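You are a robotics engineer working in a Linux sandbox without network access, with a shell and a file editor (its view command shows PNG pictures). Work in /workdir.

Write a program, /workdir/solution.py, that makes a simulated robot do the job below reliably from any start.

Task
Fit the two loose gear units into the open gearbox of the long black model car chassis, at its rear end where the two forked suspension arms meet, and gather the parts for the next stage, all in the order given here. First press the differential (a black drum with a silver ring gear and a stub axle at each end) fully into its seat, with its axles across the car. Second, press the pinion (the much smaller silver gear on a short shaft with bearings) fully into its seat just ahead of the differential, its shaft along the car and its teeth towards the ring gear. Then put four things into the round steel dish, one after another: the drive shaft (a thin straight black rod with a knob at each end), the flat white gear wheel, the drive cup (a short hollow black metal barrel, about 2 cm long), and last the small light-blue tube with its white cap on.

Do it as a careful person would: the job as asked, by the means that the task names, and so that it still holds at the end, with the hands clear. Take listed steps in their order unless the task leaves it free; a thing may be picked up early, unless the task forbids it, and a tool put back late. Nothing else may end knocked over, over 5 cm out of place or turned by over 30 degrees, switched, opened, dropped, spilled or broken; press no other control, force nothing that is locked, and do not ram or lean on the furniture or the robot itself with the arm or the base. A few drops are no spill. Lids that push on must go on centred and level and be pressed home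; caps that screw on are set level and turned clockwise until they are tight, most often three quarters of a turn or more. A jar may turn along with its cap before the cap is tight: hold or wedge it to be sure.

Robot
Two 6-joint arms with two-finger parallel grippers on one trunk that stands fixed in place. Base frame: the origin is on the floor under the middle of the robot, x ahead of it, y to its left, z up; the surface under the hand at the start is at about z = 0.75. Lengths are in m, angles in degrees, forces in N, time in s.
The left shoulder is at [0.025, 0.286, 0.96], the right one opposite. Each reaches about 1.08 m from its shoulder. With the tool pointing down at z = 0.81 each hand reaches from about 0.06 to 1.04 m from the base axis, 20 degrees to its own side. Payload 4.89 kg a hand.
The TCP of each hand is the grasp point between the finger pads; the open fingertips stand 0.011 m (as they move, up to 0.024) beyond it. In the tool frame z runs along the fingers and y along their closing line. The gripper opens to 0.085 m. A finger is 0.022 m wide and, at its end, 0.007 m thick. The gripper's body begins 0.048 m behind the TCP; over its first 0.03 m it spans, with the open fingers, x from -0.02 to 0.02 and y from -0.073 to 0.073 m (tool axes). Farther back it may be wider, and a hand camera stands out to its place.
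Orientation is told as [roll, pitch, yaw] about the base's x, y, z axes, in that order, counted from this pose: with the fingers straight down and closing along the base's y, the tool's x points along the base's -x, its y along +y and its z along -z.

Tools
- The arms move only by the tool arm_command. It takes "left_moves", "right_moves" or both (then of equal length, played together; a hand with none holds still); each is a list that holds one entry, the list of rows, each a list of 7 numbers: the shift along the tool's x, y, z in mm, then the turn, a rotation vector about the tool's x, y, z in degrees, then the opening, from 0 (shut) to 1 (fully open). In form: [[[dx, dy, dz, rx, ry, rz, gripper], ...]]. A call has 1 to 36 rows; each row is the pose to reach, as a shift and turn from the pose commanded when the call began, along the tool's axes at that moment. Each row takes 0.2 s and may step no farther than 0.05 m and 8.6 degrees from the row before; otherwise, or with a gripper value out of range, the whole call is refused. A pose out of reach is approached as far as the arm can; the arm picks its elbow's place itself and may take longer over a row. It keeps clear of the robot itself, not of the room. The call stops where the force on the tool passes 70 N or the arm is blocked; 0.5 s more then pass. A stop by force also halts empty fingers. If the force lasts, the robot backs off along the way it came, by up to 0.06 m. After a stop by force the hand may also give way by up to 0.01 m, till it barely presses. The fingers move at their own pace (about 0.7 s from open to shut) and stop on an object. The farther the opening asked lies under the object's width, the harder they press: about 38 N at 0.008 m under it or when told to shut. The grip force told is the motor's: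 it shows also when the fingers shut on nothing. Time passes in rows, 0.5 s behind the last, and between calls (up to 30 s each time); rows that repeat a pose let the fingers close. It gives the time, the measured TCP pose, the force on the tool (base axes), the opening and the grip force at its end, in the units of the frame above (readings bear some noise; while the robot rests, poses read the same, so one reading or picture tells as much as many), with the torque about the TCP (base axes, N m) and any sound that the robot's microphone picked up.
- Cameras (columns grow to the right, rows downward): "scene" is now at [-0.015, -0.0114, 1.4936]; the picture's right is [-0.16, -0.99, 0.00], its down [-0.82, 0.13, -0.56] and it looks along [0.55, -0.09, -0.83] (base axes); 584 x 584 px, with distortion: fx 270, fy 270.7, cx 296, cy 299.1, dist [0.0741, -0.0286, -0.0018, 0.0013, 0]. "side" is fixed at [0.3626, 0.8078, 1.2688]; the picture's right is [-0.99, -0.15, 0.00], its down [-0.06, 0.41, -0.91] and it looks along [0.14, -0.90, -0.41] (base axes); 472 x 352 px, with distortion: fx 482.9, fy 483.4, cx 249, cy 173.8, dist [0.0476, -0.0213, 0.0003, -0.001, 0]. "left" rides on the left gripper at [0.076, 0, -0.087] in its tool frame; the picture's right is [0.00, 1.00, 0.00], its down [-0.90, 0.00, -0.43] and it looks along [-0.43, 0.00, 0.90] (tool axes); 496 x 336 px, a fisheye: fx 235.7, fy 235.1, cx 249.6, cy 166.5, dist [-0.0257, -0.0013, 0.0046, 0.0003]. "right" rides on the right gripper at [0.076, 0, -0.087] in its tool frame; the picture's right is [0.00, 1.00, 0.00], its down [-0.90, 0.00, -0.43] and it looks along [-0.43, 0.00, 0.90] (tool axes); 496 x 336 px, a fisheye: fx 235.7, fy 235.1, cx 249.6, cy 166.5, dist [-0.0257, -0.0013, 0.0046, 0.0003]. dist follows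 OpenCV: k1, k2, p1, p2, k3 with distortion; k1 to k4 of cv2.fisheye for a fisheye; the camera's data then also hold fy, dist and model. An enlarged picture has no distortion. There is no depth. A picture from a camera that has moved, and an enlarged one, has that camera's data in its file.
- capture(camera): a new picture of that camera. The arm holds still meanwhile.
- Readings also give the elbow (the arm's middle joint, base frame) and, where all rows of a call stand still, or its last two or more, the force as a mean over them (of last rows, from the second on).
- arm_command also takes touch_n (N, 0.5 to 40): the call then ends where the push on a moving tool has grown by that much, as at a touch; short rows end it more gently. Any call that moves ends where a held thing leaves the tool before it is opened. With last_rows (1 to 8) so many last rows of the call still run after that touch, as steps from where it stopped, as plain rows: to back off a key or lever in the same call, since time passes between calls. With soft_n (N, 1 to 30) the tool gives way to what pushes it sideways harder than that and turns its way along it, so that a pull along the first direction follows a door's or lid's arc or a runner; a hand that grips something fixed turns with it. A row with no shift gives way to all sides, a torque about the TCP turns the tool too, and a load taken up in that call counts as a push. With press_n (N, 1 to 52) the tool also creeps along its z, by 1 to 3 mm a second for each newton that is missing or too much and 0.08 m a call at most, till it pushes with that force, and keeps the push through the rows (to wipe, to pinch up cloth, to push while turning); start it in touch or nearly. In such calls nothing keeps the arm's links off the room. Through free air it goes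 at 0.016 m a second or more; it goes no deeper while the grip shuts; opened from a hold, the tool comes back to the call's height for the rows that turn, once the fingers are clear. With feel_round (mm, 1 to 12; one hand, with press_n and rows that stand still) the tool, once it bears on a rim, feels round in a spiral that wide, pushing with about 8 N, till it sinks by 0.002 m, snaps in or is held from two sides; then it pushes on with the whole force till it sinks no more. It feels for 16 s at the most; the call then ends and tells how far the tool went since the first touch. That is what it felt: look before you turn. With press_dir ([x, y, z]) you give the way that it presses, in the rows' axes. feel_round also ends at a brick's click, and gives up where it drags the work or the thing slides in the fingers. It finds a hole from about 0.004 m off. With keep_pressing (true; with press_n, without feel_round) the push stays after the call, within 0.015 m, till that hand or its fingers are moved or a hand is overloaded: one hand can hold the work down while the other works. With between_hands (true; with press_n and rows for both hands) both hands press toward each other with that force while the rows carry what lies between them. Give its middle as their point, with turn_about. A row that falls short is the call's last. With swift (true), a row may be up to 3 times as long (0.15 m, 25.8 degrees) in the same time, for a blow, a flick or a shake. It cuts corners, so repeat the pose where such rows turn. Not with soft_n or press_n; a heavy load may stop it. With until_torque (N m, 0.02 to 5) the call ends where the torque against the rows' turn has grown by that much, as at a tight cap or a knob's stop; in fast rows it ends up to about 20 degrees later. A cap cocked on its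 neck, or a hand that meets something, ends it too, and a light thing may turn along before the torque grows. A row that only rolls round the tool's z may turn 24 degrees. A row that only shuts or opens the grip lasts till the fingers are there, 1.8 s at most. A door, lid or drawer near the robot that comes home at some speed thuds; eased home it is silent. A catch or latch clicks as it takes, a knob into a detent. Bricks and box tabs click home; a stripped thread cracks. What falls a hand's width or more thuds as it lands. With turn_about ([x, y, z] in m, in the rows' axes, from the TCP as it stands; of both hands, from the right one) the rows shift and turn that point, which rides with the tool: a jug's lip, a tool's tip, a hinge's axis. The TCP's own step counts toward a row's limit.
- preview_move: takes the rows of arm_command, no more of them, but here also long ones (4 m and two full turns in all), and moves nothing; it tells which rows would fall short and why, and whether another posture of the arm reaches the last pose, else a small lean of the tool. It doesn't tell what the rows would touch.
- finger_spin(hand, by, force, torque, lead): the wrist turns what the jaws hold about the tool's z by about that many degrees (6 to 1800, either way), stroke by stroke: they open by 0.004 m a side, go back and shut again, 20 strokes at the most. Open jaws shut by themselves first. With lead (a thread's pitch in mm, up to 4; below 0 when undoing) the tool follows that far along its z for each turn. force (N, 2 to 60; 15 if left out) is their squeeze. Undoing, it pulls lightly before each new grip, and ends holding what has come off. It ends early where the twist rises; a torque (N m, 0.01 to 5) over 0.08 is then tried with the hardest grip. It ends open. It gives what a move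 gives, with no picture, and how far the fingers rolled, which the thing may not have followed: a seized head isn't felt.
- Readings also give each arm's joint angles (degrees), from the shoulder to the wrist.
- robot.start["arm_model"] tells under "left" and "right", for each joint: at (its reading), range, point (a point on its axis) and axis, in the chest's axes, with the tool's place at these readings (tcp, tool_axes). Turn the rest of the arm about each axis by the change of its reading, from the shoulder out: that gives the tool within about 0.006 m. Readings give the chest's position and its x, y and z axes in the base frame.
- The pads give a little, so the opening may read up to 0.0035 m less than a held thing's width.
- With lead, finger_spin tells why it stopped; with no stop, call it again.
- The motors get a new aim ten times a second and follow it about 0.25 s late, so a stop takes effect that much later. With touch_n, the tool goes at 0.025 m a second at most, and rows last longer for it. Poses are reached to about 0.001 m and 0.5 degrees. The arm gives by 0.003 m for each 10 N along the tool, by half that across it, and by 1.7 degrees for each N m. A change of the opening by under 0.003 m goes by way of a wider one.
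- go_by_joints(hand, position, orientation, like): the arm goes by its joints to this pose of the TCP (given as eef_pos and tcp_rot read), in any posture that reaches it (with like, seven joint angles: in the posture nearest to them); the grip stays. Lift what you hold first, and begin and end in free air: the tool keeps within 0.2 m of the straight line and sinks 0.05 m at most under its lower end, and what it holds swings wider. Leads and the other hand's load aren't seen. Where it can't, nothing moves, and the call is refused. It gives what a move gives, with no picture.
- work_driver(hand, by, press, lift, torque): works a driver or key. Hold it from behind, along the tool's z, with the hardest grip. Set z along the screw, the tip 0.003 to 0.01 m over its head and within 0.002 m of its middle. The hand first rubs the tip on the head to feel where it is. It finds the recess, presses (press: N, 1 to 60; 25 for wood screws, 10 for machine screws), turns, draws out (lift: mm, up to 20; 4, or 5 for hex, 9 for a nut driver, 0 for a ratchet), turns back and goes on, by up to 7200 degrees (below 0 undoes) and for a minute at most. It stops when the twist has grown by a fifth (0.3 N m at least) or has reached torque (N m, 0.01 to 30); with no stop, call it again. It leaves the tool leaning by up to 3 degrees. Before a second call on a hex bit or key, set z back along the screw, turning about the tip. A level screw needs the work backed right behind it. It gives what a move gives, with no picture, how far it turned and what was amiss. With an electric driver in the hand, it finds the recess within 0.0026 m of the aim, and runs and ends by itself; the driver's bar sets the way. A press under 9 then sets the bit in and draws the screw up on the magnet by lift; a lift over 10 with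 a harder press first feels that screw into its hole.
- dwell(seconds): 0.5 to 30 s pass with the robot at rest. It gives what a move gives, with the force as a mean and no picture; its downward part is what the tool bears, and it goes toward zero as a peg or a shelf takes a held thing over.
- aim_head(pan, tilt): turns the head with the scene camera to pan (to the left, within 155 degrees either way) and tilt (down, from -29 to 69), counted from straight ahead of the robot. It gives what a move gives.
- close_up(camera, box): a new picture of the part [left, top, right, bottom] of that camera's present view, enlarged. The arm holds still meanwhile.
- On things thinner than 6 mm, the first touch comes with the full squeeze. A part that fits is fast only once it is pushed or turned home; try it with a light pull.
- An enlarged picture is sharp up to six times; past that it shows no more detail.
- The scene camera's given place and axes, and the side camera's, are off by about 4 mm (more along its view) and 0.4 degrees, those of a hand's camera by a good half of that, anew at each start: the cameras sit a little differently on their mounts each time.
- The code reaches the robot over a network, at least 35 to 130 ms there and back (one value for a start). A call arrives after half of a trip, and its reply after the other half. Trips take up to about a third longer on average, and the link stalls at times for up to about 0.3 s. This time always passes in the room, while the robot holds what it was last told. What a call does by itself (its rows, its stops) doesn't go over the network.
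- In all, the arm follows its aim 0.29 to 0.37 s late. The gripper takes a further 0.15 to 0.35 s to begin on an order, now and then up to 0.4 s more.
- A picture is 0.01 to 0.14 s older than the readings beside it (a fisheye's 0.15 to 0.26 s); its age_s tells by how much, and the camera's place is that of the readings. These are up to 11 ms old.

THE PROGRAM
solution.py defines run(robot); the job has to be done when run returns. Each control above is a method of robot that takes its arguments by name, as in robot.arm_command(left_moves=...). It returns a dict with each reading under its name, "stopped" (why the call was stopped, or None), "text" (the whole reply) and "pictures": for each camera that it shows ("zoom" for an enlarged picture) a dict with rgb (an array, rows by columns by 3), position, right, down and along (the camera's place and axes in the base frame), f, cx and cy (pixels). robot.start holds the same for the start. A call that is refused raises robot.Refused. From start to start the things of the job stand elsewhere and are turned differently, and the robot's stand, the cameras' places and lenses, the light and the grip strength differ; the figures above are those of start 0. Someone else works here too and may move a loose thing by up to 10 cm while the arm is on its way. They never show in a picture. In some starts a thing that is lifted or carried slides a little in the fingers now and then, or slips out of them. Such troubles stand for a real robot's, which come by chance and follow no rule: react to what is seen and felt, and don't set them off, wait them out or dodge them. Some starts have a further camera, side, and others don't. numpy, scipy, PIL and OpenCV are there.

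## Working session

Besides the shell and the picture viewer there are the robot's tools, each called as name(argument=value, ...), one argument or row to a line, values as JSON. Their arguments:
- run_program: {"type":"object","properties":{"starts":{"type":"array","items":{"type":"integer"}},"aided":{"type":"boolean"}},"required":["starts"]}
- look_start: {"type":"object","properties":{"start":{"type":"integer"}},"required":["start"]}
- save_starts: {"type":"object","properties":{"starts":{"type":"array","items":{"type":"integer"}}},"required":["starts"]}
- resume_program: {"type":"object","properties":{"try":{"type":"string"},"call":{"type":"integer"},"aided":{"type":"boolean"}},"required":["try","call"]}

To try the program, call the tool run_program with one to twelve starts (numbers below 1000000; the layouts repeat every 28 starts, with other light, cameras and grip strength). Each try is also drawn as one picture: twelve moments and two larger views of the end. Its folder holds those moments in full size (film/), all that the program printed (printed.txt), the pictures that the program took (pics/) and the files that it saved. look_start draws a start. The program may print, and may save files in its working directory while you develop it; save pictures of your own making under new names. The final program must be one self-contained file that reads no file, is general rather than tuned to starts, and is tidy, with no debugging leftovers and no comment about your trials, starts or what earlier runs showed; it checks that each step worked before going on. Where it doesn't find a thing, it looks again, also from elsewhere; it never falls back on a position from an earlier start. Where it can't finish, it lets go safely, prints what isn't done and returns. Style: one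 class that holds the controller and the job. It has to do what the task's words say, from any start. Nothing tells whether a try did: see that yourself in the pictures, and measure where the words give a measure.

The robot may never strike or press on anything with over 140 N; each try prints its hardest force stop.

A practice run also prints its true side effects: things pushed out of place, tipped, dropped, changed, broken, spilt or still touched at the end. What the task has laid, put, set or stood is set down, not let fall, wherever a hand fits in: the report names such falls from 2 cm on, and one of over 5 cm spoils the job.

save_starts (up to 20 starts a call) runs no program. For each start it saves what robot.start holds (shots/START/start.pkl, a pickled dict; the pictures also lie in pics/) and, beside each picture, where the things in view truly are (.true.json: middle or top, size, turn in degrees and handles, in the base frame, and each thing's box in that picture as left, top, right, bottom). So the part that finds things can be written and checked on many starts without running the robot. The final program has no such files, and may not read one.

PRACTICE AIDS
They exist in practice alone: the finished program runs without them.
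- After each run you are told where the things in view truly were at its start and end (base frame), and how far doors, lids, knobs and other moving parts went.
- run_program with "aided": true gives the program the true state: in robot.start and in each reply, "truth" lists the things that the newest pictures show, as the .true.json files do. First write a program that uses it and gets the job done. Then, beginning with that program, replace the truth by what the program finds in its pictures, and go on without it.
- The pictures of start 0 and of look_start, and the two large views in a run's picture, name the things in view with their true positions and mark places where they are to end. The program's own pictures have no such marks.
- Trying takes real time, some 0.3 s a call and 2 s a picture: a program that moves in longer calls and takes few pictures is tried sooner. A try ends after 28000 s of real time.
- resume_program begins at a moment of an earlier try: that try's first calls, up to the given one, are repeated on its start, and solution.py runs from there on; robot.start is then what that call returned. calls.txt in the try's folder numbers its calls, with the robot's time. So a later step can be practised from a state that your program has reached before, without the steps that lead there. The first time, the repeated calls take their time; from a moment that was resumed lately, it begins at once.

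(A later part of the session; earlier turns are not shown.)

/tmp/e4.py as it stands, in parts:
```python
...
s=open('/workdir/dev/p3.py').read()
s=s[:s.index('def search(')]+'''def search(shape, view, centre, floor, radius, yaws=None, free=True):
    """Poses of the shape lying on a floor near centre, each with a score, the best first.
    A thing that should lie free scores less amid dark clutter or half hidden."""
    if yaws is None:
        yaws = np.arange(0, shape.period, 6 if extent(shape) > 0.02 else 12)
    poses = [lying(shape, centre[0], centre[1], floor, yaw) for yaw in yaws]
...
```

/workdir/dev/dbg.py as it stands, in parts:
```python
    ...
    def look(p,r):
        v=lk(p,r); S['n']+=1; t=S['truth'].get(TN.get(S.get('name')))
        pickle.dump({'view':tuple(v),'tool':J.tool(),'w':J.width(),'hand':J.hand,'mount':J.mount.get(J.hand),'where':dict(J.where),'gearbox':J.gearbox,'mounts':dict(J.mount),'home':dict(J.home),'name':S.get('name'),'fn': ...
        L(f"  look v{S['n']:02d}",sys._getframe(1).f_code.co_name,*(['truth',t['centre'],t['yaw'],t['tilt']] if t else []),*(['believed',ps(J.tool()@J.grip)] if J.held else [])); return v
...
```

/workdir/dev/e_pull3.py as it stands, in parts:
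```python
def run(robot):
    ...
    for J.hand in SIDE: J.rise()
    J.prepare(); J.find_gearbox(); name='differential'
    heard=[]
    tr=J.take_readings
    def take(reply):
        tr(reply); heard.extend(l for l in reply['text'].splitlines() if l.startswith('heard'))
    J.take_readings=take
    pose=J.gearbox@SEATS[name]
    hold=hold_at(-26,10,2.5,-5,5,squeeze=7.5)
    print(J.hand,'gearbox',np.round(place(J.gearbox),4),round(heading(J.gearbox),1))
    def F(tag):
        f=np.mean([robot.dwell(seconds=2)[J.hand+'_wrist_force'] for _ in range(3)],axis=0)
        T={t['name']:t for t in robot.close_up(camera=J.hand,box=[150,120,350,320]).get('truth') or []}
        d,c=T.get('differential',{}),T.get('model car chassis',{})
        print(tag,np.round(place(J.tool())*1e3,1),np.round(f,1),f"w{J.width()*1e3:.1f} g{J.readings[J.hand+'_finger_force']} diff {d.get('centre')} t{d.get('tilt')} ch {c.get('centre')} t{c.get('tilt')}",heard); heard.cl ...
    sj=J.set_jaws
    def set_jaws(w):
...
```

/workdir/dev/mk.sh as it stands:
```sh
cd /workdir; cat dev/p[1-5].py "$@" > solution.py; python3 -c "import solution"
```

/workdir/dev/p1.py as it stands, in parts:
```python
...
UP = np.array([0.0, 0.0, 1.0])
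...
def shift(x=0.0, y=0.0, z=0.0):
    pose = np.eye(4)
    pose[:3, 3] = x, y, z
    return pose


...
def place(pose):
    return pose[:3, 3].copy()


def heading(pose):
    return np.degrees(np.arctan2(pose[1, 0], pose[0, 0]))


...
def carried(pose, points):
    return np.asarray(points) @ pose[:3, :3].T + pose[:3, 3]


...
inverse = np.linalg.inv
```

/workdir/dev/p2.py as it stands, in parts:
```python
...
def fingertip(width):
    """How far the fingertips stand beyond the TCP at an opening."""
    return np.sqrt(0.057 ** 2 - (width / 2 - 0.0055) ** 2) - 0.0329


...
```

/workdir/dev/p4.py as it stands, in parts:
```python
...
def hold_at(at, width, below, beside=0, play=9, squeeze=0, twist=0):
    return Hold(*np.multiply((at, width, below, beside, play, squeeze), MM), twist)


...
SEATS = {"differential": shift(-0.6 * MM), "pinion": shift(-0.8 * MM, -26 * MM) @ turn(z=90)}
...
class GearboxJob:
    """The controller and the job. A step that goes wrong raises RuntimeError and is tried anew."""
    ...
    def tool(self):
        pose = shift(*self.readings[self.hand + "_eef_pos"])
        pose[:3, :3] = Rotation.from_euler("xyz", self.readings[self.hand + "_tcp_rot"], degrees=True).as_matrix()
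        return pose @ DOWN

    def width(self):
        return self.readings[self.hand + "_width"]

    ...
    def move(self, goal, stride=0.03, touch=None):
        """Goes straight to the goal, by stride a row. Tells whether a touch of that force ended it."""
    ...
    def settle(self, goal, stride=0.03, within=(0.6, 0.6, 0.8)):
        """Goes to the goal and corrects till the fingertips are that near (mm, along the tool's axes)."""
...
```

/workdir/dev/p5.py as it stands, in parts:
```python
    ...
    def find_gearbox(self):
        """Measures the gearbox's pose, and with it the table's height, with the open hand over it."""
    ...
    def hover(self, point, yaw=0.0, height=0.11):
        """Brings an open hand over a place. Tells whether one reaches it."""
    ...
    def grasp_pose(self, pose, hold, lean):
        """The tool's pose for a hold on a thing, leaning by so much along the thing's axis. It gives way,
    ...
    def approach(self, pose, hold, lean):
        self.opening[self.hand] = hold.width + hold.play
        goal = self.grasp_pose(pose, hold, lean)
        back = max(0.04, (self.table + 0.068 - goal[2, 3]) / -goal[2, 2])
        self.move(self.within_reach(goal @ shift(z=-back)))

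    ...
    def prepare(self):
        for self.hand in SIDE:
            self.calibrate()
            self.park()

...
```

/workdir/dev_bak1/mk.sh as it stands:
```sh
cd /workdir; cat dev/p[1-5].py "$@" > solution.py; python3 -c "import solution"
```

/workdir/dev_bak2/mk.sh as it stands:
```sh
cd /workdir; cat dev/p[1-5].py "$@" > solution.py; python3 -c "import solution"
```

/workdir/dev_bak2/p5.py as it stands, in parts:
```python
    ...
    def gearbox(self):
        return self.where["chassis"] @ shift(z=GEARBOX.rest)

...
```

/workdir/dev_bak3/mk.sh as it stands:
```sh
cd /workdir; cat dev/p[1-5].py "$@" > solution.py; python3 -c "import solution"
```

resume_program(
  try="085_start725",
  call=214,
  aided=true,
)

```text
start 725: the program ran to its end; ended at 580 s after 95 calls; force stops 0; side effects: none; picture: runs/097_start725/film.png
truly, at the start (base frame, m): model car chassis middle [0.893, -0.221, 0.766], turned -179.0 degrees; drive shaft middle [0.399, -0.255, 0.753], turned 164.0 degrees; steel parts dish middle [0.463, -0.053, 0.76], turned -63.0 degrees; spur gear middle [0.351, -0.202, 0.752], turned -134.0 degrees; drive cup middle [0.804, 0.082, 0.756], turned 47.0 degrees; thread lock tube middle [0.729, 0.188, 0.756], turned 39.0 degrees; small screwdriver middle [0.635, 0.264, 0.758], turned 7.0 degrees; pinion shaft middle [0.6, 0.001, 0.756], turned to -0.0 degrees (shut 0.0, open 360.0); white cap middle [0.71, 0.211, 0.758], turned 39.0 degrees; 3 mm silver hex key middle [0.612, 0.309, 0.751], turned -10.0 degrees; steel washer middle [0.469, -0.025, 0.755], turned -63.0 degrees; 2 mm black hex key middle [0.7, 0.025, 0.751], turned -102.0 degrees; steel washer middle [0.449, -0.031, 0.755], turned -23.0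 degrees; gearbox cover middle [0.738, -0.232, 0.761], turned 176.0 degrees; model rear wing middle [0.74, -0.45, 0.781], turned -6.0 degrees; crown gear middle [0.617, -0.1, 0.765], turned to -0.0 degrees (shut 0.0, open 360.0)
truly, at the end (base frame, m): model car chassis middle [0.893, -0.221, 0.766], turned -179.0 degrees; drive shaft middle [0.462, -0.063, 0.757], turned 180.0 degrees; steel parts dish middle [0.463, -0.053, 0.76], turned -63.0 degrees; spur gear middle [0.464, -0.028, 0.758], turned -59.0 degrees; drive cup middle [0.463, -0.077, 0.76], turned 0.0 degrees; thread lock tube middle [0.462, -0.05, 0.76], turned -93.0 degrees; grub screw middle [0.465, -0.072, 0.764], turned to 0.0 degrees (shut 0.0, open 400.0); white cap middle [0.491, -0.051, 0.762], turned -93.0 degrees; steel washer middle [0.449, -0.031, 0.755], turned -23.0 degrees; steel washer middle [0.469, -0.025, 0.755], turned -63.0 degrees; 2 mm black hex key middle [0.7, 0.025, 0.751], turned -102.0 degrees; instruction sheet middle [0.385, 0.65, 0.75], its own corners [[0.273, 0.713, 0.75], [0.288, 0.565, 0.75], [0.497, 0.587, 0.75], [0.482, 0.734, 0.75]], 100% lying open; parts scale tare button middle [0.579, 0.495, 0.769], slid to -0.0 (shut 0.0, open 0.002); gearbox cover middle [0.738, -0.232, 0.761], turned 176.0 degrees; parts scale middle [0.665, 0.55, 0.759], turned -90.0 degrees; small screwdriver middle [0.635, 0.264, 0.758], turned 7.0 degrees
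truly, parts that move: pinion shaft turns from 0 (shut) to 360 (open) degrees: -0 at the start, -0 to 15.3 on the way, 15.1 at the end; crown gear turns from 0 (shut) to 360 (open) degrees: -0 at the start, -0 to 6.7 on the way, 6.6 at the end; parts scale tare button slides from 0 (shut) to 2 (open) mm: -0 at the start, -0 to -0 on the way, -0 at the end; shock absorber rod slides from 0 (shut) to 11 (open) mm: -0 at the start, -0 to -0 on the way, -0 at the end; tester switch slides from 0 (shut) to 10 (open) mm: 0 at the start, 0 to 0 on the way, 0 at the end; right suspension arm turns from 0 (shut) to 22 (open) degrees: -0 at the start, -0 to -0 on the way, -0 at the end; left suspension arm turns from 0 (shut) to 22 (open) degrees: -0 at the start, -0 to -0 on the way, -0 at the end; tester knob turns from 0 (shut) to 135 (open) degrees: 45 at the start, 45 to 45 on the way, 45 at the end
INSPECT right | differential [ 0.7 -0.1  0.7] tilt0 | pinion [-0.1  0.4  0.7] tilt0 | pull [2.4, 2.6, 2.6, 2.5] N chassis z0.768 tilt2 | re-press pinion: silent | pinion levered loose, same press: snap
```

```bash
cd /workdir && cp final_067.py solution.py && md5sum solution.py && grep -h INSPECT runs/09[0-7]_*/printed.txt
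```

```text
6dd7111e75baef7eb5872de2f2c285b2  solution.py
INSPECT left | differential [0.8 0.  0.6] tilt0 | pinion [0.  0.3 0.6] tilt0 | pull [-0.4, 2.1, 2.6, 2.9] N chassis z0.767 tilt2 | re-press pinion: silent | pinion levered loose, same press: snap
INSPECT left | differential [ 1.7 -0.1 -0.4] tilt0 | pinion [-0.1 -0.7 -0.4] tilt0 | pull [-0.0, 0.3, 2.0, 2.9] N chassis z0.768 tilt3 | re-press pinion: silent | pinion levered loose, same press: snap
INSPECT left | differential [1.3 0.1 0.3] tilt0 | pinion [ 0.1 -0.1  0.3] tilt0 | pull [-0.3, -0.4, -1.1, -0.3] N chassis z0.766 tilt0 | re-press pinion: silent | pinion levered loose, same press: snap
INSPECT right | differential [0.9 0.  0.5] tilt0 | pinion [0.  0.2 0.5] tilt0 | pull [-0.2, 2.5, 2.3, 2.4] N chassis z0.767 tilt2 | re-press pinion: silent | pinion levered loose, same press: snap
INSPECT left | differential [0.9 0.1 0.1] tilt0 | pinion [ 0.1 -0.8  0.1] tilt0 | pull [-1.2, 2.6, 2.6, 2.8] N chassis z0.766 tilt1 | re-press pinion: silent | pinion levered loose, same press: snap
INSPECT right | differential [ 0.7 -0.3 -0.4] tilt0 | pinion [-0.3  0.4 -0.4] tilt0 | pull [2.4, 2.7, 2.5, 2.4] N chassis z0.767 tilt1 | re-press pinion: silent | pinion levered loose, same press: snap
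INSPECT right | differential [ 1.2 -0.3  0.2] tilt0 | pinion [-0.2 -0.1  0.2] tilt0 | pull [2.7, 2.8, 2.6, 3.0] N chassis z0.768 tilt3 | re-press pinion: silent | pinion levered loose, same press: snap
INSPECT right | differential [ 0.7 -0.1  0.7] tilt0 | pinion [-0.1  0.4  0.7] tilt0 | pull [2.4, 2.6, 2.6, 2.5] N chassis z0.768 tilt2 | re-press pinion: silent | pinion levered loose, same press: snap
```

```bash
cd /workdir && sh dev/mk.sh dev/e_pull3.py && echo built; cut -c1-100 runs/085_start710/calls.txt | sed -n 36,102p | tr '\n' ';'
```

```text
built
36 69.4 s close_up;37 72.2 s arm_command;38 73.6 s arm_command;39 76.8 s arm_command;40 78.1 s arm_command;41 79.5 s arm_command;42 80.9 s arm_command;43 82.7 s arm_command;44 84.8 s arm_command;45 86.9 s arm_command;46 91.0 s arm_command;47 92.2 s dwell;48 92.3 s close_up;49 93.8 s dwell;50 94.0 s close_up;51 95.4 s arm_command;52 96.5 s dwell;53 96.7 s close_up;54 98.4 s arm_command;55 101.4 s arm_command;56 102.7 s arm_command;57 106.0 s arm_command;58 108.0 s arm_command;59 110.3 s arm_command;60 112.3 s arm_command;61 114.1 s arm_command;62 120.5 s arm_command;63 122.6 s arm_command;64 124.0 s arm_command;65 125.1 s dwell;66 125.2 s close_up;67 126.7 s dwell;68 126.8 s close_up;69 137.3 s arm_command;70 138.5 s dwell;71 138.6 s close_up;72 143.4 s arm_command;73 144.5 s dwell;74 144.7 s close_up;75 147.3 s arm_command;76 148.7 s arm_command;77 151.7 s arm_command;78 153.0 s arm_command;79 154.8 s arm_command;80 157.0 s arm_command;81 158.6 s arm_command;82 162.7 s arm_command;83 163.8 s dwell;84 164.0 s close_up;85 165.4 s dwell;86 165.6 s close_up;87 167.8 s arm_command;88 168.9 s dwell;89 169.0 s close_up;90 170.9 s arm_command;91 172.4 s arm_command;92 174.6 s arm_command;93 175.9 s arm_command;94 180.0 s arm_command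;95 181.7 s arm_command;96 184.1 s arm_command;97 185.9 s arm_command;98 187.9 s arm_command;99 194.7 s arm_command;100 196.8 s arm_command;101 201.0 s arm_command;102 205.4 s arm_command;
```

resume_program(
  try="085_start710",
  call=208,
  aided=true,
)

```text
start 710: the program ran to its end; ended at 605 s after 96 calls; force stops 0; side effects: none; picture: runs/098_start710/film.png
truly, at the start (base frame, m): model car chassis middle [0.843, -0.171, 0.766], turned -179.0 degrees; drive shaft middle [0.433, -0.164, 0.753], turned -172.0 degrees; steel parts dish middle [0.444, 0.025, 0.76], turned 40.0 degrees; spur gear middle [0.403, -0.237, 0.752], turned -141.0 degrees; drive cup middle [0.754, 0.132, 0.756], turned 47.0 degrees; thread lock tube middle [0.679, 0.238, 0.756], turned 39.0 degrees; white cap middle [0.66, 0.261, 0.758], turned 39.0 degrees; cocktail stick middle [0.723, 0.242, 0.751], turned -18.0 degrees; model rear wing middle [0.69, -0.4, 0.781], turned -6.0 degrees; small screwdriver middle [0.585, 0.314, 0.758], turned 7.0 degrees; cocktail stick middle [0.785, 0.275, 0.751], turned -59.0 degrees; cocktail stick middle [0.8, 0.28, 0.751], turned -50.0 degrees; 2 mm black hex key middle [0.65, 0.075, 0.751], turned -102.0 degrees; 3 mm silver hex key middle [0.562, 0.359, 0.751], turned -10.0 degrees; gearbox cover middle [0.688, -0.182, 0.761], turned 176.0 degrees; art brush middle [0.615, 0.43, 0.755], turned 2.0 degrees
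truly, at the end (base frame, m): model car chassis middle [0.843, -0.171, 0.766], turned -179.0 degrees; drive shaft middle [0.444, 0.015, 0.757], turned -180.0 degrees; steel parts dish middle [0.444, 0.025, 0.76], turned 40.0 degrees; spur gear middle [0.443, 0.049, 0.756], turned -56.0 degrees; drive cup middle [0.443, 0.001, 0.76], turned 0.0 degrees; thread lock tube middle [0.443, 0.028, 0.76], turned -94.0 degrees; differential middle [0.843, 0.015, 0.782], turned -178.0 degrees; crown gear middle [0.846, 0.015, 0.782], turned to -4.5 degrees (shut 0.0, open 360.0); pinion shaft middle [0.842, -0.01, 0.782], turned to -4.5 degrees (shut 0.0, open 360.0); pinion in its bearings middle [0.842, -0.011, 0.782], turned -179.0 degrees; right suspension arm middle [0.792, 0.019, 0.779], turned to -0.0 degrees (shut 0.0, open 22.0); left suspension arm middle [0.888, 0.019, 0.777], turned to -0.0 degrees (shut 0.0, open 22.0); 2 mm black hex key middle [0.65, 0.075, 0.751], turned -102.0 degrees; gearbox cover middle [0.688, -0.182, 0.761], turned 176.0 degrees; model shock absorber middle [0.516, -0.565, 0.757], turned -90.0 degrees; model shock absorber middle [0.516, -0.6, 0.757], turned -90.0 degrees
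truly, parts that move: parts scale tare button slides from 0 (shut) to 2 (open) mm: -0 at the start, -0 to -0 on the way, -0 at the end; shock absorber rod slides from 0 (shut) to 11 (open) mm: -0 at the start, -0 to -0 on the way, -0 at the end; tester knob turns from 0 (shut) to 135 (open) degrees: 45 at the start, 45 to 45 on the way, 45 at the end; tester switch slides from 0 (shut) to 10 (open) mm: 0 at the start, 0 to 0 on the way, 0 at the end; crown gear turns from 0 (shut) to 360 (open) degrees: -3 at the start, -9.9 to -0.3 on the way, -4.5 at the end; pinion shaft turns from 0 (shut) to 360 (open) degrees: -0 at the start, -20.6 to 8.1 on the way, -4.5 at the end; left suspension arm turns from 0 (shut) to 22 (open) degrees: -0 at the start, -0 to -0 on the way, -0 at the end; right suspension arm turns from 0 (shut) to 22 (open) degrees: -0 at the start, -0 to -0 on the way, -0 at the end
hands [0.4224, 0.5602, 0.9974] [0.4194, -0.5596, 0.9971] []
left gearbox [0.8421 0.0148 0.7818] 0.7
above [810.6  14.4 843.4] [-0.   0.2  0.1] w15.1 g0.0 diff [0.843, 0.015, 0.782] t0 ch [0.843, -0.171, 0.766] t0 []
before shut [810.7  14.7 806.1] [0.  0.3 0.2] w15.1 g0.1 diff [0.843, 0.015, 0.782] t0 ch [0.843, -0.171, 0.766] t0 []
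grasp True [810.8  14.8 807.4] [0.6 0.1 2.8] w7.5 g3.7 diff [0.843, 0.015, 0.782] t0 ch [0.843, -0.171, 0.766] t0 []
0.5 [810.8  14.8 807.4] [0.4 0.3 2.4] w7.5 g3.8 diff [0.843, 0.015, 0.782] t0 ch [0.843, -0.171, 0.766] t0 []
1.0 [810.9  14.8 807.4] [-0.1  0.4  2.5] w7.5 g3.4 diff [0.843, 0.015, 0.782] t0 ch [0.843, -0.171, 0.766] t0 []
1.5 [810.9  14.8 807.5] [0.1 0.1 0.8] w7.5 g3.8 diff [0.843, 0.015, 0.782] t0 ch [0.843, -0.171, 0.766] t0 []
2.0 [810.9  14.8 807.6] [ 0.2 -0.1  0.4] w7.5 g2.8 diff [0.843, 0.015, 0.782] t0 ch [0.843, -0.171, 0.766] t0 []
2.5 [810.8  14.4 808.8] [-0.2 -0.  -0.2] w6.7 g0.5 diff [0.843, 0.015, 0.782] t0 ch [0.843, -0.171, 0.766] t0 []
3.0 [810.8  14.4 808.8] [-0.3 -0.  -0.3] w6.7 g0.1 diff [0.843, 0.015, 0.782] t0 ch [0.843, -0.171, 0.766] t0 []
3.5 [810.7  14.8 809.8] [-0.3  0.4 -0.1] w6.3 g0.1 diff [0.843, 0.015, 0.782] t0 ch [0.843, -0.171, 0.766] t0 []
4.0 [811.   14.6 810.6] [ 0.1 -0.4  0.1] w6.3 g0.1 diff [0.843, 0.015, 0.782] t0 ch [0.843, -0.171, 0.766] t0 []
let go [810.8  14.1 836.3] [-0.1  0.3 -0.2] w14.0 g0.1 diff [0.843, 0.015, 0.782] t0 ch [0.843, -0.171, 0.766] t0 []
pressed [832.7  14.4 837.1] [ 0.1  0.4 -0.3] w0.0 g31.1 diff [0.843, 0.015, 0.782] t0 ch [0.843, -0.171, 0.766] t0 []
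```

```bash
cd /workdir && sed -e 's/hold=hold_at(-26,10,2.5,-5,5,squeeze=7.5)/hold=hold_at(-26,10,3.5,-7,3.5,squeeze=6)/' dev/e_pull3.py > dev/e_pull4.py && sh dev/mk.sh dev/e_pull4.py && echo built
```

```text
built
```

resume_program(
  try="085_start710",
  call=208,
  aided=true,
)

```text
start 710: the program ran to its end; ended at 506 s after 42 calls; force stops 0; side effects: none; picture: runs/099_start710/film.png
truly, at the start (base frame, m): model car chassis middle [0.843, -0.171, 0.766], turned -179.0 degrees; drive shaft middle [0.433, -0.164, 0.753], turned -172.0 degrees; steel parts dish middle [0.444, 0.025, 0.76], turned 40.0 degrees; spur gear middle [0.403, -0.237, 0.752], turned -141.0 degrees; drive cup middle [0.754, 0.132, 0.756], turned 47.0 degrees; thread lock tube middle [0.679, 0.238, 0.756], turned 39.0 degrees; white cap middle [0.66, 0.261, 0.758], turned 39.0 degrees; cocktail stick middle [0.723, 0.242, 0.751], turned -18.0 degrees; model rear wing middle [0.69, -0.4, 0.781], turned -6.0 degrees; small screwdriver middle [0.585, 0.314, 0.758], turned 7.0 degrees; cocktail stick middle [0.785, 0.275, 0.751], turned -59.0 degrees; cocktail stick middle [0.8, 0.28, 0.751], turned -50.0 degrees; 2 mm black hex key middle [0.65, 0.075, 0.751], turned -102.0 degrees; 3 mm silver hex key middle [0.562, 0.359, 0.751], turned -10.0 degrees; gearbox cover middle [0.688, -0.182, 0.761], turned 176.0 degrees; art brush middle [0.615, 0.43, 0.755], turned 2.0 degrees
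truly, at the end (base frame, m): model car chassis middle [0.843, -0.171, 0.766], turned -179.0 degrees; drive shaft middle [0.444, 0.015, 0.757], turned -180.0 degrees; steel parts dish middle [0.444, 0.025, 0.76], turned 40.0 degrees; spur gear middle [0.443, 0.049, 0.756], turned -56.0 degrees; drive cup middle [0.443, 0.001, 0.76], turned 0.0 degrees; thread lock tube middle [0.443, 0.028, 0.76], turned -94.0 degrees; differential middle [0.843, 0.015, 0.782], turned -178.0 degrees; crown gear middle [0.846, 0.015, 0.782], turned to -4.8 degrees (shut 0.0, open 360.0); pinion shaft middle [0.842, -0.01, 0.782], turned to -5.5 degrees (shut 0.0, open 360.0); pinion in its bearings middle [0.842, -0.011, 0.782], turned -179.0 degrees; right suspension arm middle [0.792, 0.019, 0.779], turned to -0.0 degrees (shut 0.0, open 22.0); left suspension arm middle [0.888, 0.019, 0.777], turned to -0.0 degrees (shut 0.0, open 22.0); 2 mm black hex key middle [0.65, 0.075, 0.751], turned -102.0 degrees; gearbox cover middle [0.688, -0.182, 0.761], turned 176.0 degrees; model shock absorber middle [0.516, -0.565, 0.757], turned -90.0 degrees; model shock absorber middle [0.516, -0.6, 0.757], turned -90.0 degrees
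truly, parts that move: parts scale tare button slides from 0 (shut) to 2 (open) mm: -0 at the start, -0 to -0 on the way, -0 at the end; shock absorber rod slides from 0 (shut) to 11 (open) mm: -0 at the start, -0 to -0 on the way, -0 at the end; tester knob turns from 0 (shut) to 135 (open) degrees: 45 at the start, 45 to 45 on the way, 45 at the end; tester switch slides from 0 (shut) to 10 (open) mm: 0 at the start, 0 to 0 on the way, 0 at the end; crown gear turns from 0 (shut) to 360 (open) degrees: -3 at the start, -4.9 to -3 on the way, -4.8 at the end; pinion shaft turns from 0 (shut) to 360 (open) degrees: -0 at the start, -5.6 to -0 on the way, -5.5 at the end; left suspension arm turns from 0 (shut) to 22 (open) degrees: -0 at the start, -0 to -0 on the way, -0 at the end; right suspension arm turns from 0 (shut) to 22 (open) degrees: -0 at the start, -0 to -0 on the way, -0 at the end
hands [0.4224, 0.5602, 0.9974] [0.4194, -0.5596, 0.9971] []
left gearbox [0.8422 0.0149 0.7819] 0.7
above [808.7  14.3 842.2] [-0.   0.2  0.1] w13.1 g0.0 diff [0.843, 0.015, 0.782] t0 ch [0.843, -0.171, 0.766] t0 []
grasp False [808.6  14.1 842.8] [-0.3  0.   0.2] w13.1 g0.0 diff [0.843, 0.015, 0.782] t0 ch [0.843, -0.171, 0.766] t0 []
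pressed [832.4  15.  837.4] [ 0.2  0.1 -0.1] w0.0 g28.6 diff [0.843, 0.015, 0.782] t0 ch [0.843, -0.171, 0.766] t0 []
```

```bash
cd /workdir && cp final_067.py solution.py && md5sum solution.py && python3 - <<'EOF'
import cv2,glob,numpy as np
rows=[]
ds=sorted(glob.glob('runs/08[6-9]_*')+glob.glob('runs/09[0-7]_*'),key=lambda d:d[-3:])
tiles=[]
for d in ds:
    for n in ('insp_gearbox','insp_dish'):
        im=cv2.resize(cv2.imread(f'{d}/{n}.png'),(300,300),interpolation=cv2.INTER_AREA)
        cv2.putText(im,d[-3:],(5,22),0,0.7,(0,255,255),2); tiles.append(im)
cv2.imwrite('v_end85.png',np.vstack([np.hstack(tiles[i:i+6]) for i in range(0,24,6)]))
EOF
```

```text
6dd7111e75baef7eb5872de2f2c285b2  solution.py
```

View /workdir/v_end85.png

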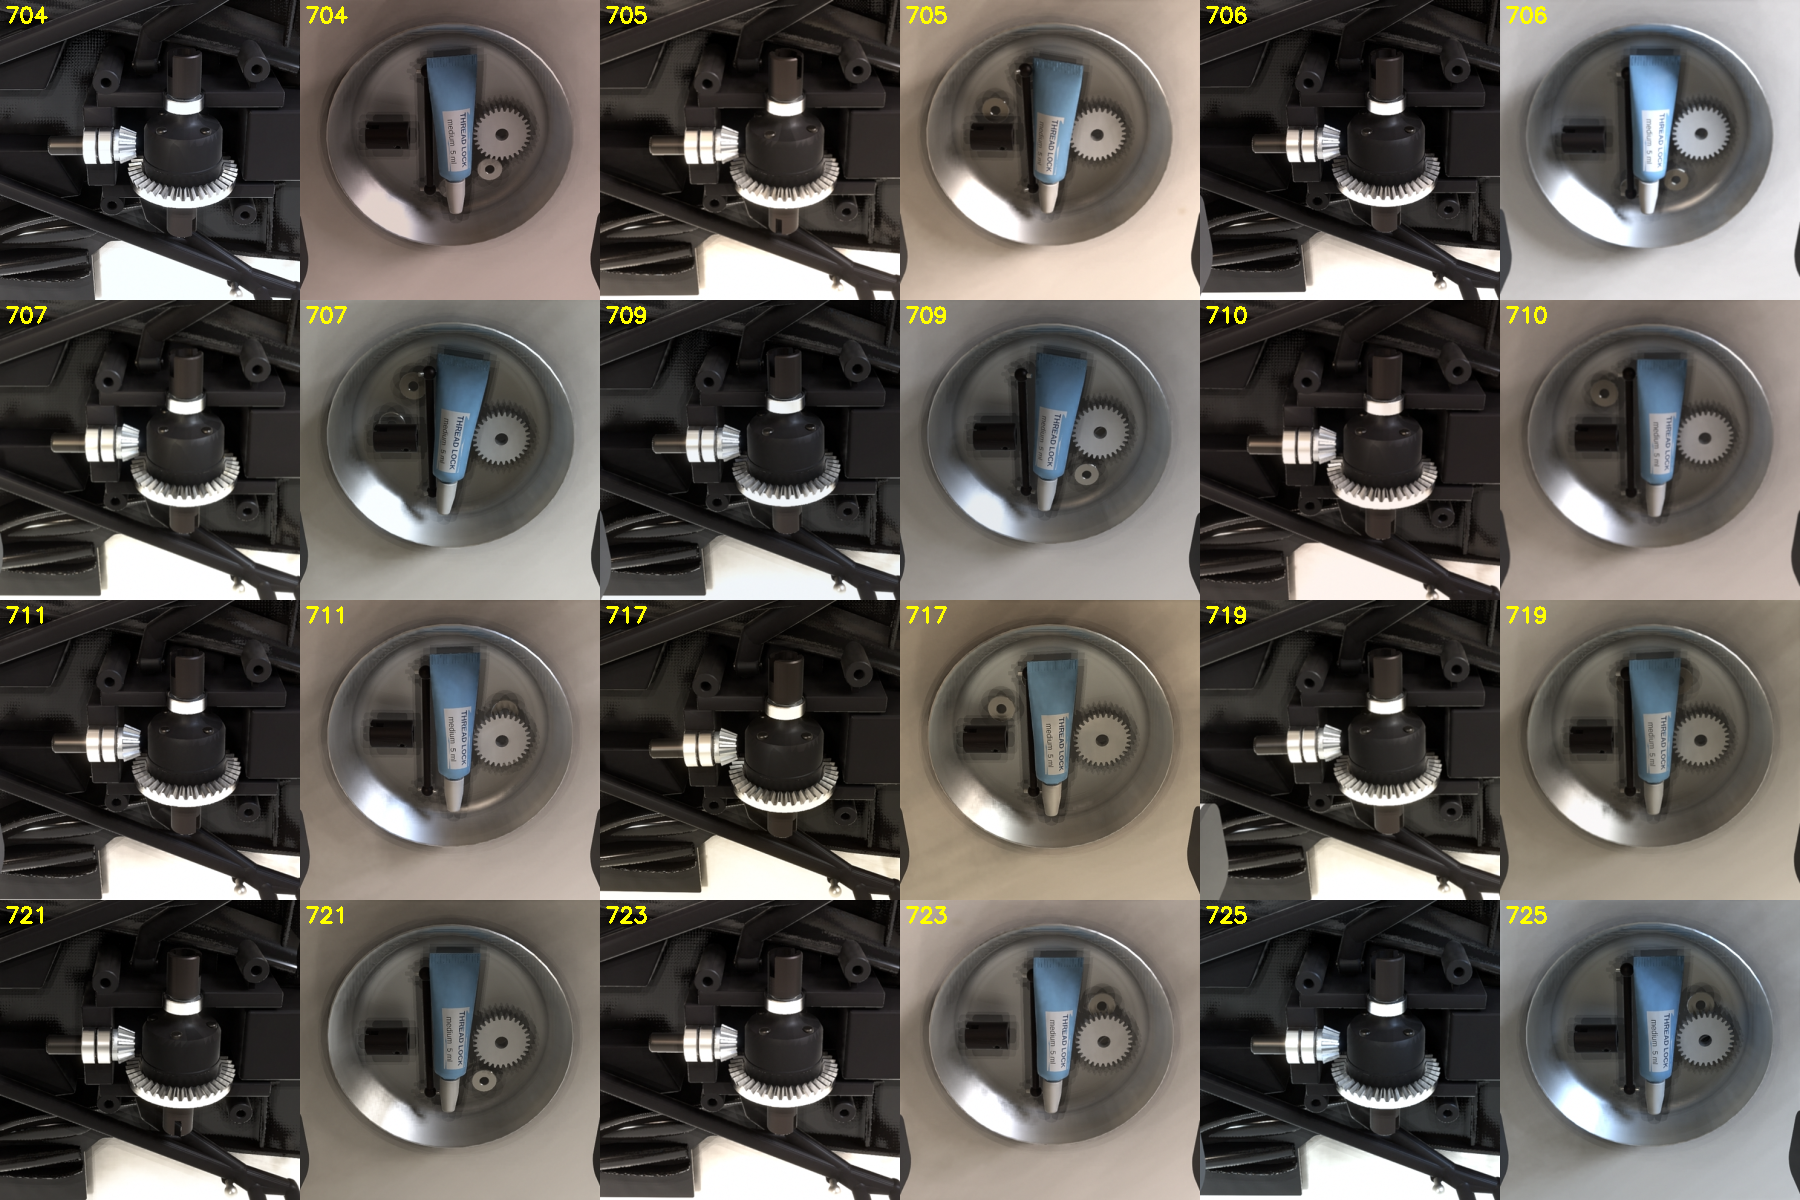

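```bash
cd /workdir && sed -e 's/hold=hold_at(-26,10,2.5,-5,5,squeeze=7.5)/hold=hold_at(-26,10,3,-5,8,squeeze=6.5)/' dev/e_pull3.py > dev/e_pull4.py && sh dev/mk.sh dev/e_pull4.py && echo built
```

```text
built
```

resume_program(
  try="085_start710",
  call=208,
  aided=true,
)

```text
start 710: the program ran to its end; ended at 602 s after 94 calls; force stops 0; side effects: none; picture: runs/100_start710/film.png
truly, at the start (base frame, m): model car chassis middle [0.843, -0.171, 0.766], turned -179.0 degrees; drive shaft middle [0.433, -0.164, 0.753], turned -172.0 degrees; steel parts dish middle [0.444, 0.025, 0.76], turned 40.0 degrees; spur gear middle [0.403, -0.237, 0.752], turned -141.0 degrees; drive cup middle [0.754, 0.132, 0.756], turned 47.0 degrees; thread lock tube middle [0.679, 0.238, 0.756], turned 39.0 degrees; white cap middle [0.66, 0.261, 0.758], turned 39.0 degrees; cocktail stick middle [0.723, 0.242, 0.751], turned -18.0 degrees; model rear wing middle [0.69, -0.4, 0.781], turned -6.0 degrees; small screwdriver middle [0.585, 0.314, 0.758], turned 7.0 degrees; cocktail stick middle [0.785, 0.275, 0.751], turned -59.0 degrees; cocktail stick middle [0.8, 0.28, 0.751], turned -50.0 degrees; 2 mm black hex key middle [0.65, 0.075, 0.751], turned -102.0 degrees; 3 mm silver hex key middle [0.562, 0.359, 0.751], turned -10.0 degrees; gearbox cover middle [0.688, -0.182, 0.761], turned 176.0 degrees; art brush middle [0.615, 0.43, 0.755], turned 2.0 degrees
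truly, at the end (base frame, m): model car chassis middle [0.843, -0.171, 0.766], turned -179.0 degrees; drive shaft middle [0.444, 0.015, 0.757], turned -180.0 degrees; steel parts dish middle [0.444, 0.025, 0.76], turned 40.0 degrees; spur gear middle [0.443, 0.049, 0.756], turned -56.0 degrees; drive cup middle [0.443, 0.001, 0.76], turned 0.0 degrees; thread lock tube middle [0.443, 0.028, 0.76], turned -94.0 degrees; differential middle [0.843, 0.015, 0.782], turned -179.0 degrees; crown gear middle [0.846, 0.015, 0.782], turned to -79.1 degrees (shut 0.0, open 360.0); pinion shaft middle [0.842, -0.01, 0.782], turned to -228.3 degrees (shut 0.0, open 360.0); pinion in its bearings middle [0.842, -0.011, 0.782], turned -179.0 degrees; right suspension arm middle [0.792, 0.019, 0.779], turned to -0.0 degrees (shut 0.0, open 22.0); left suspension arm middle [0.888, 0.019, 0.777], turned to -0.0 degrees (shut 0.0, open 22.0); 2 mm black hex key middle [0.65, 0.075, 0.751], turned -102.0 degrees; gearbox cover middle [0.688, -0.182, 0.761], turned 176.0 degrees; model shock absorber middle [0.516, -0.565, 0.757], turned -90.0 degrees; model shock absorber middle [0.516, -0.6, 0.757], turned -90.0 degrees
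truly, parts that move: parts scale tare button slides from 0 (shut) to 2 (open) mm: -0 at the start, -0 to -0 on the way, -0 at the end; shock absorber rod slides from 0 (shut) to 11 (open) mm: -0 at the start, -0 to -0 on the way, -0 at the end; tester knob turns from 0 (shut) to 135 (open) degrees: 45 at the start, 45 to 45 on the way, 45 at the end; tester switch slides from 0 (shut) to 10 (open) mm: 0 at the start, 0 to 0 on the way, 0 at the end; crown gear turns from 0 (shut) to 360 (open) degrees: -3 at the start, -80.2 to -3 on the way, -79.1 at the end; pinion shaft turns from 0 (shut) to 360 (open) degrees: -0 at the start, -231.6 to -0 on the way, -228.3 at the end; left suspension arm turns from 0 (shut) to 22 (open) degrees: -0 at the start, -0 to -0 on the way, -0 at the end; right suspension arm turns from 0 (shut) to 22 (open) degrees: -0 at the start, -0 to -0 on the way, -0 at the end
hands [0.4224, 0.5602, 0.9974] [0.4194, -0.5596, 0.9971] []
left gearbox [0.842  0.0148 0.7819] 0.7
above [811.   13.9 843.2] [-0.   0.2  0.1] w18.3 g0.0 diff [0.843, 0.015, 0.782] t0 ch [0.843, -0.171, 0.766] t0 []
before shut [810.3  14.6 806.2] [ 0.  -0.3  0. ] w18.6 g0.1 diff [0.843, 0.015, 0.782] t0 ch [0.843, -0.171, 0.766] t0 []
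grasp True [810.3  14.5 807. ] [-0.  -0.1  2.5] w8.5 g5.1 diff [0.843, 0.015, 0.782] t0 ch [0.843, -0.171, 0.766] t0 []
0.5 [810.3  14.5 807. ] [-0.4  0.4  2.4] w8.5 g5.7 diff [0.843, 0.015, 0.782] t0 ch [0.843, -0.171, 0.766] t0 []
1.0 [810.3  14.5 807. ] [-0.3  0.5 -0. ] w8.5 g5.1 diff [0.843, 0.015, 0.782] t0 ch [0.843, -0.171, 0.766] t0 []
1.5 [810.3  14.5 807.2] [0.5 0.1 0.9] w8.5 g4.3 diff [0.843, 0.015, 0.782] t0 ch [0.843, -0.171, 0.766] t0 []
2.0 [810.4  14.6 807.5] [-0.6 -0.2  0.7] w7.5 g2.7 diff [0.843, 0.015, 0.782] t0 ch [0.843, -0.171, 0.766] t0 []
2.5 [810.4  14.6 807.6] [ 0.2 -0.3 -0.1] w7.5 g2.7 diff [0.843, 0.015, 0.782] t0 ch [0.843, -0.171, 0.766] t0 []
3.0 [810.3  14.1 810.1] [-0.1  0.5  0.2] w1.9 g13.9 diff [0.843, 0.015, 0.782] t0 ch [0.843, -0.171, 0.766] t0 []
3.5 [810.7  14.1 808.5] [-0.1  0.2  0.1] w5.9 g0.2 diff [0.843, 0.015, 0.782] t0 ch [0.843, -0.171, 0.766] t0 []
4.0 [810.5  14.  809.6] [ 0.1 -0.1 -0.3] w5.9 g0.1 diff [0.843, 0.015, 0.782] t0 ch [0.843, -0.171, 0.766] t0 []
let go [811.6  14.1 835.4] [0.  0.6 0.2] w14.0 g0.1 diff [0.843, 0.015, 0.782] t0 ch [0.843, -0.171, 0.766] t0 []
pressed [832.3  15.2 837. ] [ 0.4 -0.2  0.5] w0.0 g28.4 diff [0.843, 0.015, 0.782] t0 ch [0.843, -0.171, 0.766] t0 []
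```

```bash
cd /workdir && cp final_067.py solution.py && md5sum solution.py runs/085_start710/solution.py runs/067_start560/solution.py; for s in 705 706 721; do ls runs/085_start$s/film | head -20 | tr '\n' ' '; echo; done
```

```text
6dd7111e75baef7eb5872de2f2c285b2  solution.py
6dd7111e75baef7eb5872de2f2c285b2  runs/085_start710/solution.py
6dd7111e75baef7eb5872de2f2c285b2  runs/067_start560/solution.py
00_0s.png 01_31s.png 02_74s.png 03_97s.png 04_130s.png 05_162s.png 06_217s.png 07_277s.png 08_353s.png 09_441s.png 10_548s.png 11_655s.png 
00_0s.png 01_30s.png 02_67s.png 03_92s.png 04_119s.png 05_152s.png 06_192s.png 07_231s.png 08_291s.png 09_365s.png 10_431s.png 11_535s.png 
00_0s.png 01_29s.png 02_70s.png 03_86s.png 04_115s.png 05_151s.png 06_189s.png 07_241s.png 08_311s.png 09_366s.png 10_457s.png 11_576s.png 
```

```bash
cd /workdir && cat > dev/e_probe.py <<'EOF'


def run(robot):
    for c in ('scene','left','right'): robot.start.setdefault('pictures',{})[c]=robot.capture(camera=c)['pictures'][c]
    J=GearboxJob(robot); J.prepare(); J.find_gearbox(); name='differential'
    pose=J.gearbox@SEATS[name]
    print(J.hand,'gearbox',np.round(place(J.gearbox),4),round(heading(J.gearbox),1))
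    for beside,lean in ((-3,0),(-4,0),(-5,0),(-7,0),(-9,0),(-12,0),(-5,8),(-8,8),(-5,15),(-8,15)):
        hold=hold_at(-26,10,3,beside,5)
        J.approach(pose,hold,lean); goal=J.grasp_pose(pose,hold,lean)
        J.settle(goal@shift(z=-0.012),0.01,(1,1,2))
        t=J.move(goal@shift(z=0.002),0.0007,touch=3); r=J.readings
        print(beside,lean,'touch' if t else 'free','above goal %.1f'%((J.tool()[2,3]-goal[2,3])*1e3),'tips',np.round(carried(inverse(J.gearbox)@J.tool(),fingertip(J.width())*UP)*1e3,1),'tool z',np.round(J.tool()[:3,2],2),r[J.hand+'_wrist_force'],r[J.hand+'_wrist_torque'])
        if (beside,lean)==(-5,0):
            v=J.look(place(J.gearbox@shift(-0.03)),0.04); cv2.imwrite('probe_hand.png',v.rgb[...,::-1])
        J.move(J.tool()@shift(z=-0.02),0.005)
    J.hover(place(J.gearbox@shift(-0.03)),90,0.07); v=J.look(place(J.gearbox@shift(-0.03)),0.045); cv2.imwrite('probe_free.png',v.rgb[...,::-1])
EOF
sh dev/mk.sh dev/e_probe.py && echo built
```

```text
built
```

resume_program(
  try="085_start710",
  call=208,
  aided=true,
)

```text
start 710: the program ran to its end; ended at 567 s after 69 calls; force stops 0; side effects: none; picture: runs/101_start710/film.png
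truly, at the start (base frame, m): model car chassis middle [0.843, -0.171, 0.766], turned -179.0 degrees; drive shaft middle [0.433, -0.164, 0.753], turned -172.0 degrees; steel parts dish middle [0.444, 0.025, 0.76], turned 40.0 degrees; spur gear middle [0.403, -0.237, 0.752], turned -141.0 degrees; drive cup middle [0.754, 0.132, 0.756], turned 47.0 degrees; thread lock tube middle [0.679, 0.238, 0.756], turned 39.0 degrees; white cap middle [0.66, 0.261, 0.758], turned 39.0 degrees; cocktail stick middle [0.723, 0.242, 0.751], turned -18.0 degrees; model rear wing middle [0.69, -0.4, 0.781], turned -6.0 degrees; small screwdriver middle [0.585, 0.314, 0.758], turned 7.0 degrees; cocktail stick middle [0.785, 0.275, 0.751], turned -59.0 degrees; cocktail stick middle [0.8, 0.28, 0.751], turned -50.0 degrees; 2 mm black hex key middle [0.65, 0.075, 0.751], turned -102.0 degrees; 3 mm silver hex key middle [0.562, 0.359, 0.751], turned -10.0 degrees; gearbox cover middle [0.688, -0.182, 0.761], turned 176.0 degrees; art brush middle [0.615, 0.43, 0.755], turned 2.0 degrees
truly, at the end (base frame, m): model car chassis middle [0.842, -0.171, 0.766], turned -179.0 degrees; drive shaft middle [0.444, 0.015, 0.757], turned -180.0 degrees; steel parts dish middle [0.444, 0.025, 0.76], turned 40.0 degrees; spur gear middle [0.443, 0.049, 0.756], turned -56.0 degrees; drive cup middle [0.443, 0.001, 0.76], turned 0.0 degrees; thread lock tube middle [0.443, 0.028, 0.76], turned -94.0 degrees; differential middle [0.84, 0.015, 0.782], turned -178.0 degrees; right suspension arm middle [0.79, 0.018, 0.779], turned to -0.0 degrees (shut 0.0, open 22.0); crown gear middle [0.843, 0.015, 0.782], turned to -3.0 degrees (shut 0.0, open 360.0); pinion shaft middle [0.84, -0.01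, 0.782], turned to -0.0 degrees (shut 0.0, open 360.0); pinion in its bearings middle [0.84, -0.011, 0.782], turned -179.0 degrees; left suspension arm middle [0.886, 0.019, 0.777], turned to -0.0 degrees (shut 0.0, open 22.0); 2 mm black hex key middle [0.65, 0.075, 0.751], turned -102.0 degrees; gearbox cover middle [0.688, -0.182, 0.761], turned 176.0 degrees; cocktail stick middle [0.723, 0.242, 0.751], turned -18.0 degrees; model shock absorber middle [0.516, -0.565, 0.757], turned -90.0 degrees
truly, parts that move: parts scale tare button slides from 0 (shut) to 2 (open) mm: -0 at the start, -0 to -0 on the way, -0 at the end; shock absorber rod slides from 0 (shut) to 11 (open) mm: -0 at the start, -0 to -0 on the way, -0 at the end; tester knob turns from 0 (shut) to 135 (open) degrees: 45 at the start, 45 to 45 on the way, 45 at the end; tester switch slides from 0 (shut) to 10 (open) mm: 0 at the start, 0 to 0 on the way, 0 at the end; crown gear turns from 0 (shut) to 360 (open) degrees: -3 at the start, -3 to -3 on the way, -3 at the end; pinion shaft turns from 0 (shut) to 360 (open) degrees: -0 at the start, -0 to -0 on the way, -0 at the end; left suspension arm turns from 0 (shut) to 22 (open) degrees: -0 at the start, -0 to -0 on the way, -0 at the end; right suspension arm turns from 0 (shut) to 22 (open) degrees: -0 at the start, -0 to -0 on the way, -0 at the end
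left gearbox [0.8423 0.0151 0.7816] 0.7
-3 0 free above goal -1.4 tips [-29.2   0.4  -4.4] tool z [ 0.  0. -1.] [0.1, -0.1, -0.2] [0.0, 0.01, 0.0]
-4 0 free above goal -2.2 tips [-30.6   1.5  -5.2] tool z [-0.01 -0.   -1.  ] [0.4, 0.0, 0.0] [0.03, 0.01, 0.02]
-5 0 free above goal -1.5 tips [-31.1  -0.2  -4.5] tool z [ 0.  0. -1.] [1.5, 0.3, 0.9] [-0.01, 0.02, 0.01]
-7 0 touch above goal 2.5 tips [-33.9   0.4  -0.5] tool z [ 0.  0. -1.] [1.1, 0.2, 0.5] [-0.05, -0.02, 0.01]
-9 0 touch above goal 2.9 tips [-35.4  -0.8  -0.1] tool z [ 0.  0. -1.] [0.3, 0.7, 0.5] [-0.03, 0.0, 0.0]
-12 0 touch above goal 3.2 tips [-38.4  -1.1   0.2] tool z [ 0.  0. -1.] [0.1, 0.0, 0.2] [-0.02, 0.03, -0.03]
-5 8 free above goal -2.1 tips [-31.9  -0.4  -5.8] tool z [ 0.14 -0.   -0.99] [0.4, -0.2, 0.7] [0.0, -0.01, -0.01]
-8 8 touch above goal 5.2 tips [-35.9  -1.3   1.1] tool z [ 0.14 -0.   -0.99] [-0.1, 0.6, 0.3] [-0.04, 0.0, 0.01]
-5 15 touch above goal 1.8 tips [-30.5  -1.1  -2.4] tool z [ 0.26  0.   -0.97] [0.4, 0.2, 0.0] [-0.01, 0.0, -0.05]
-8 15 touch above goal 7.3 tips [-35.1   0.4   2.4] tool z [ 0.26  0.01 -0.97] [0.2, 0.1, 0.9] [0.0, -0.05, 0.04]
```

```bash
cd /workdir && cp final_067.py solution.py && python3 -c "
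import cv2,numpy as np
a=[cv2.resize(cv2.imread('runs/101_start710/probe_%s.png'%n),(600,600)) for n in ('hand','free')]
cv2.imwrite('v_probe.png',(255*(np.hstack(a)/255.)**0.55).astype('uint8'))"
```

```text
(no output)
```

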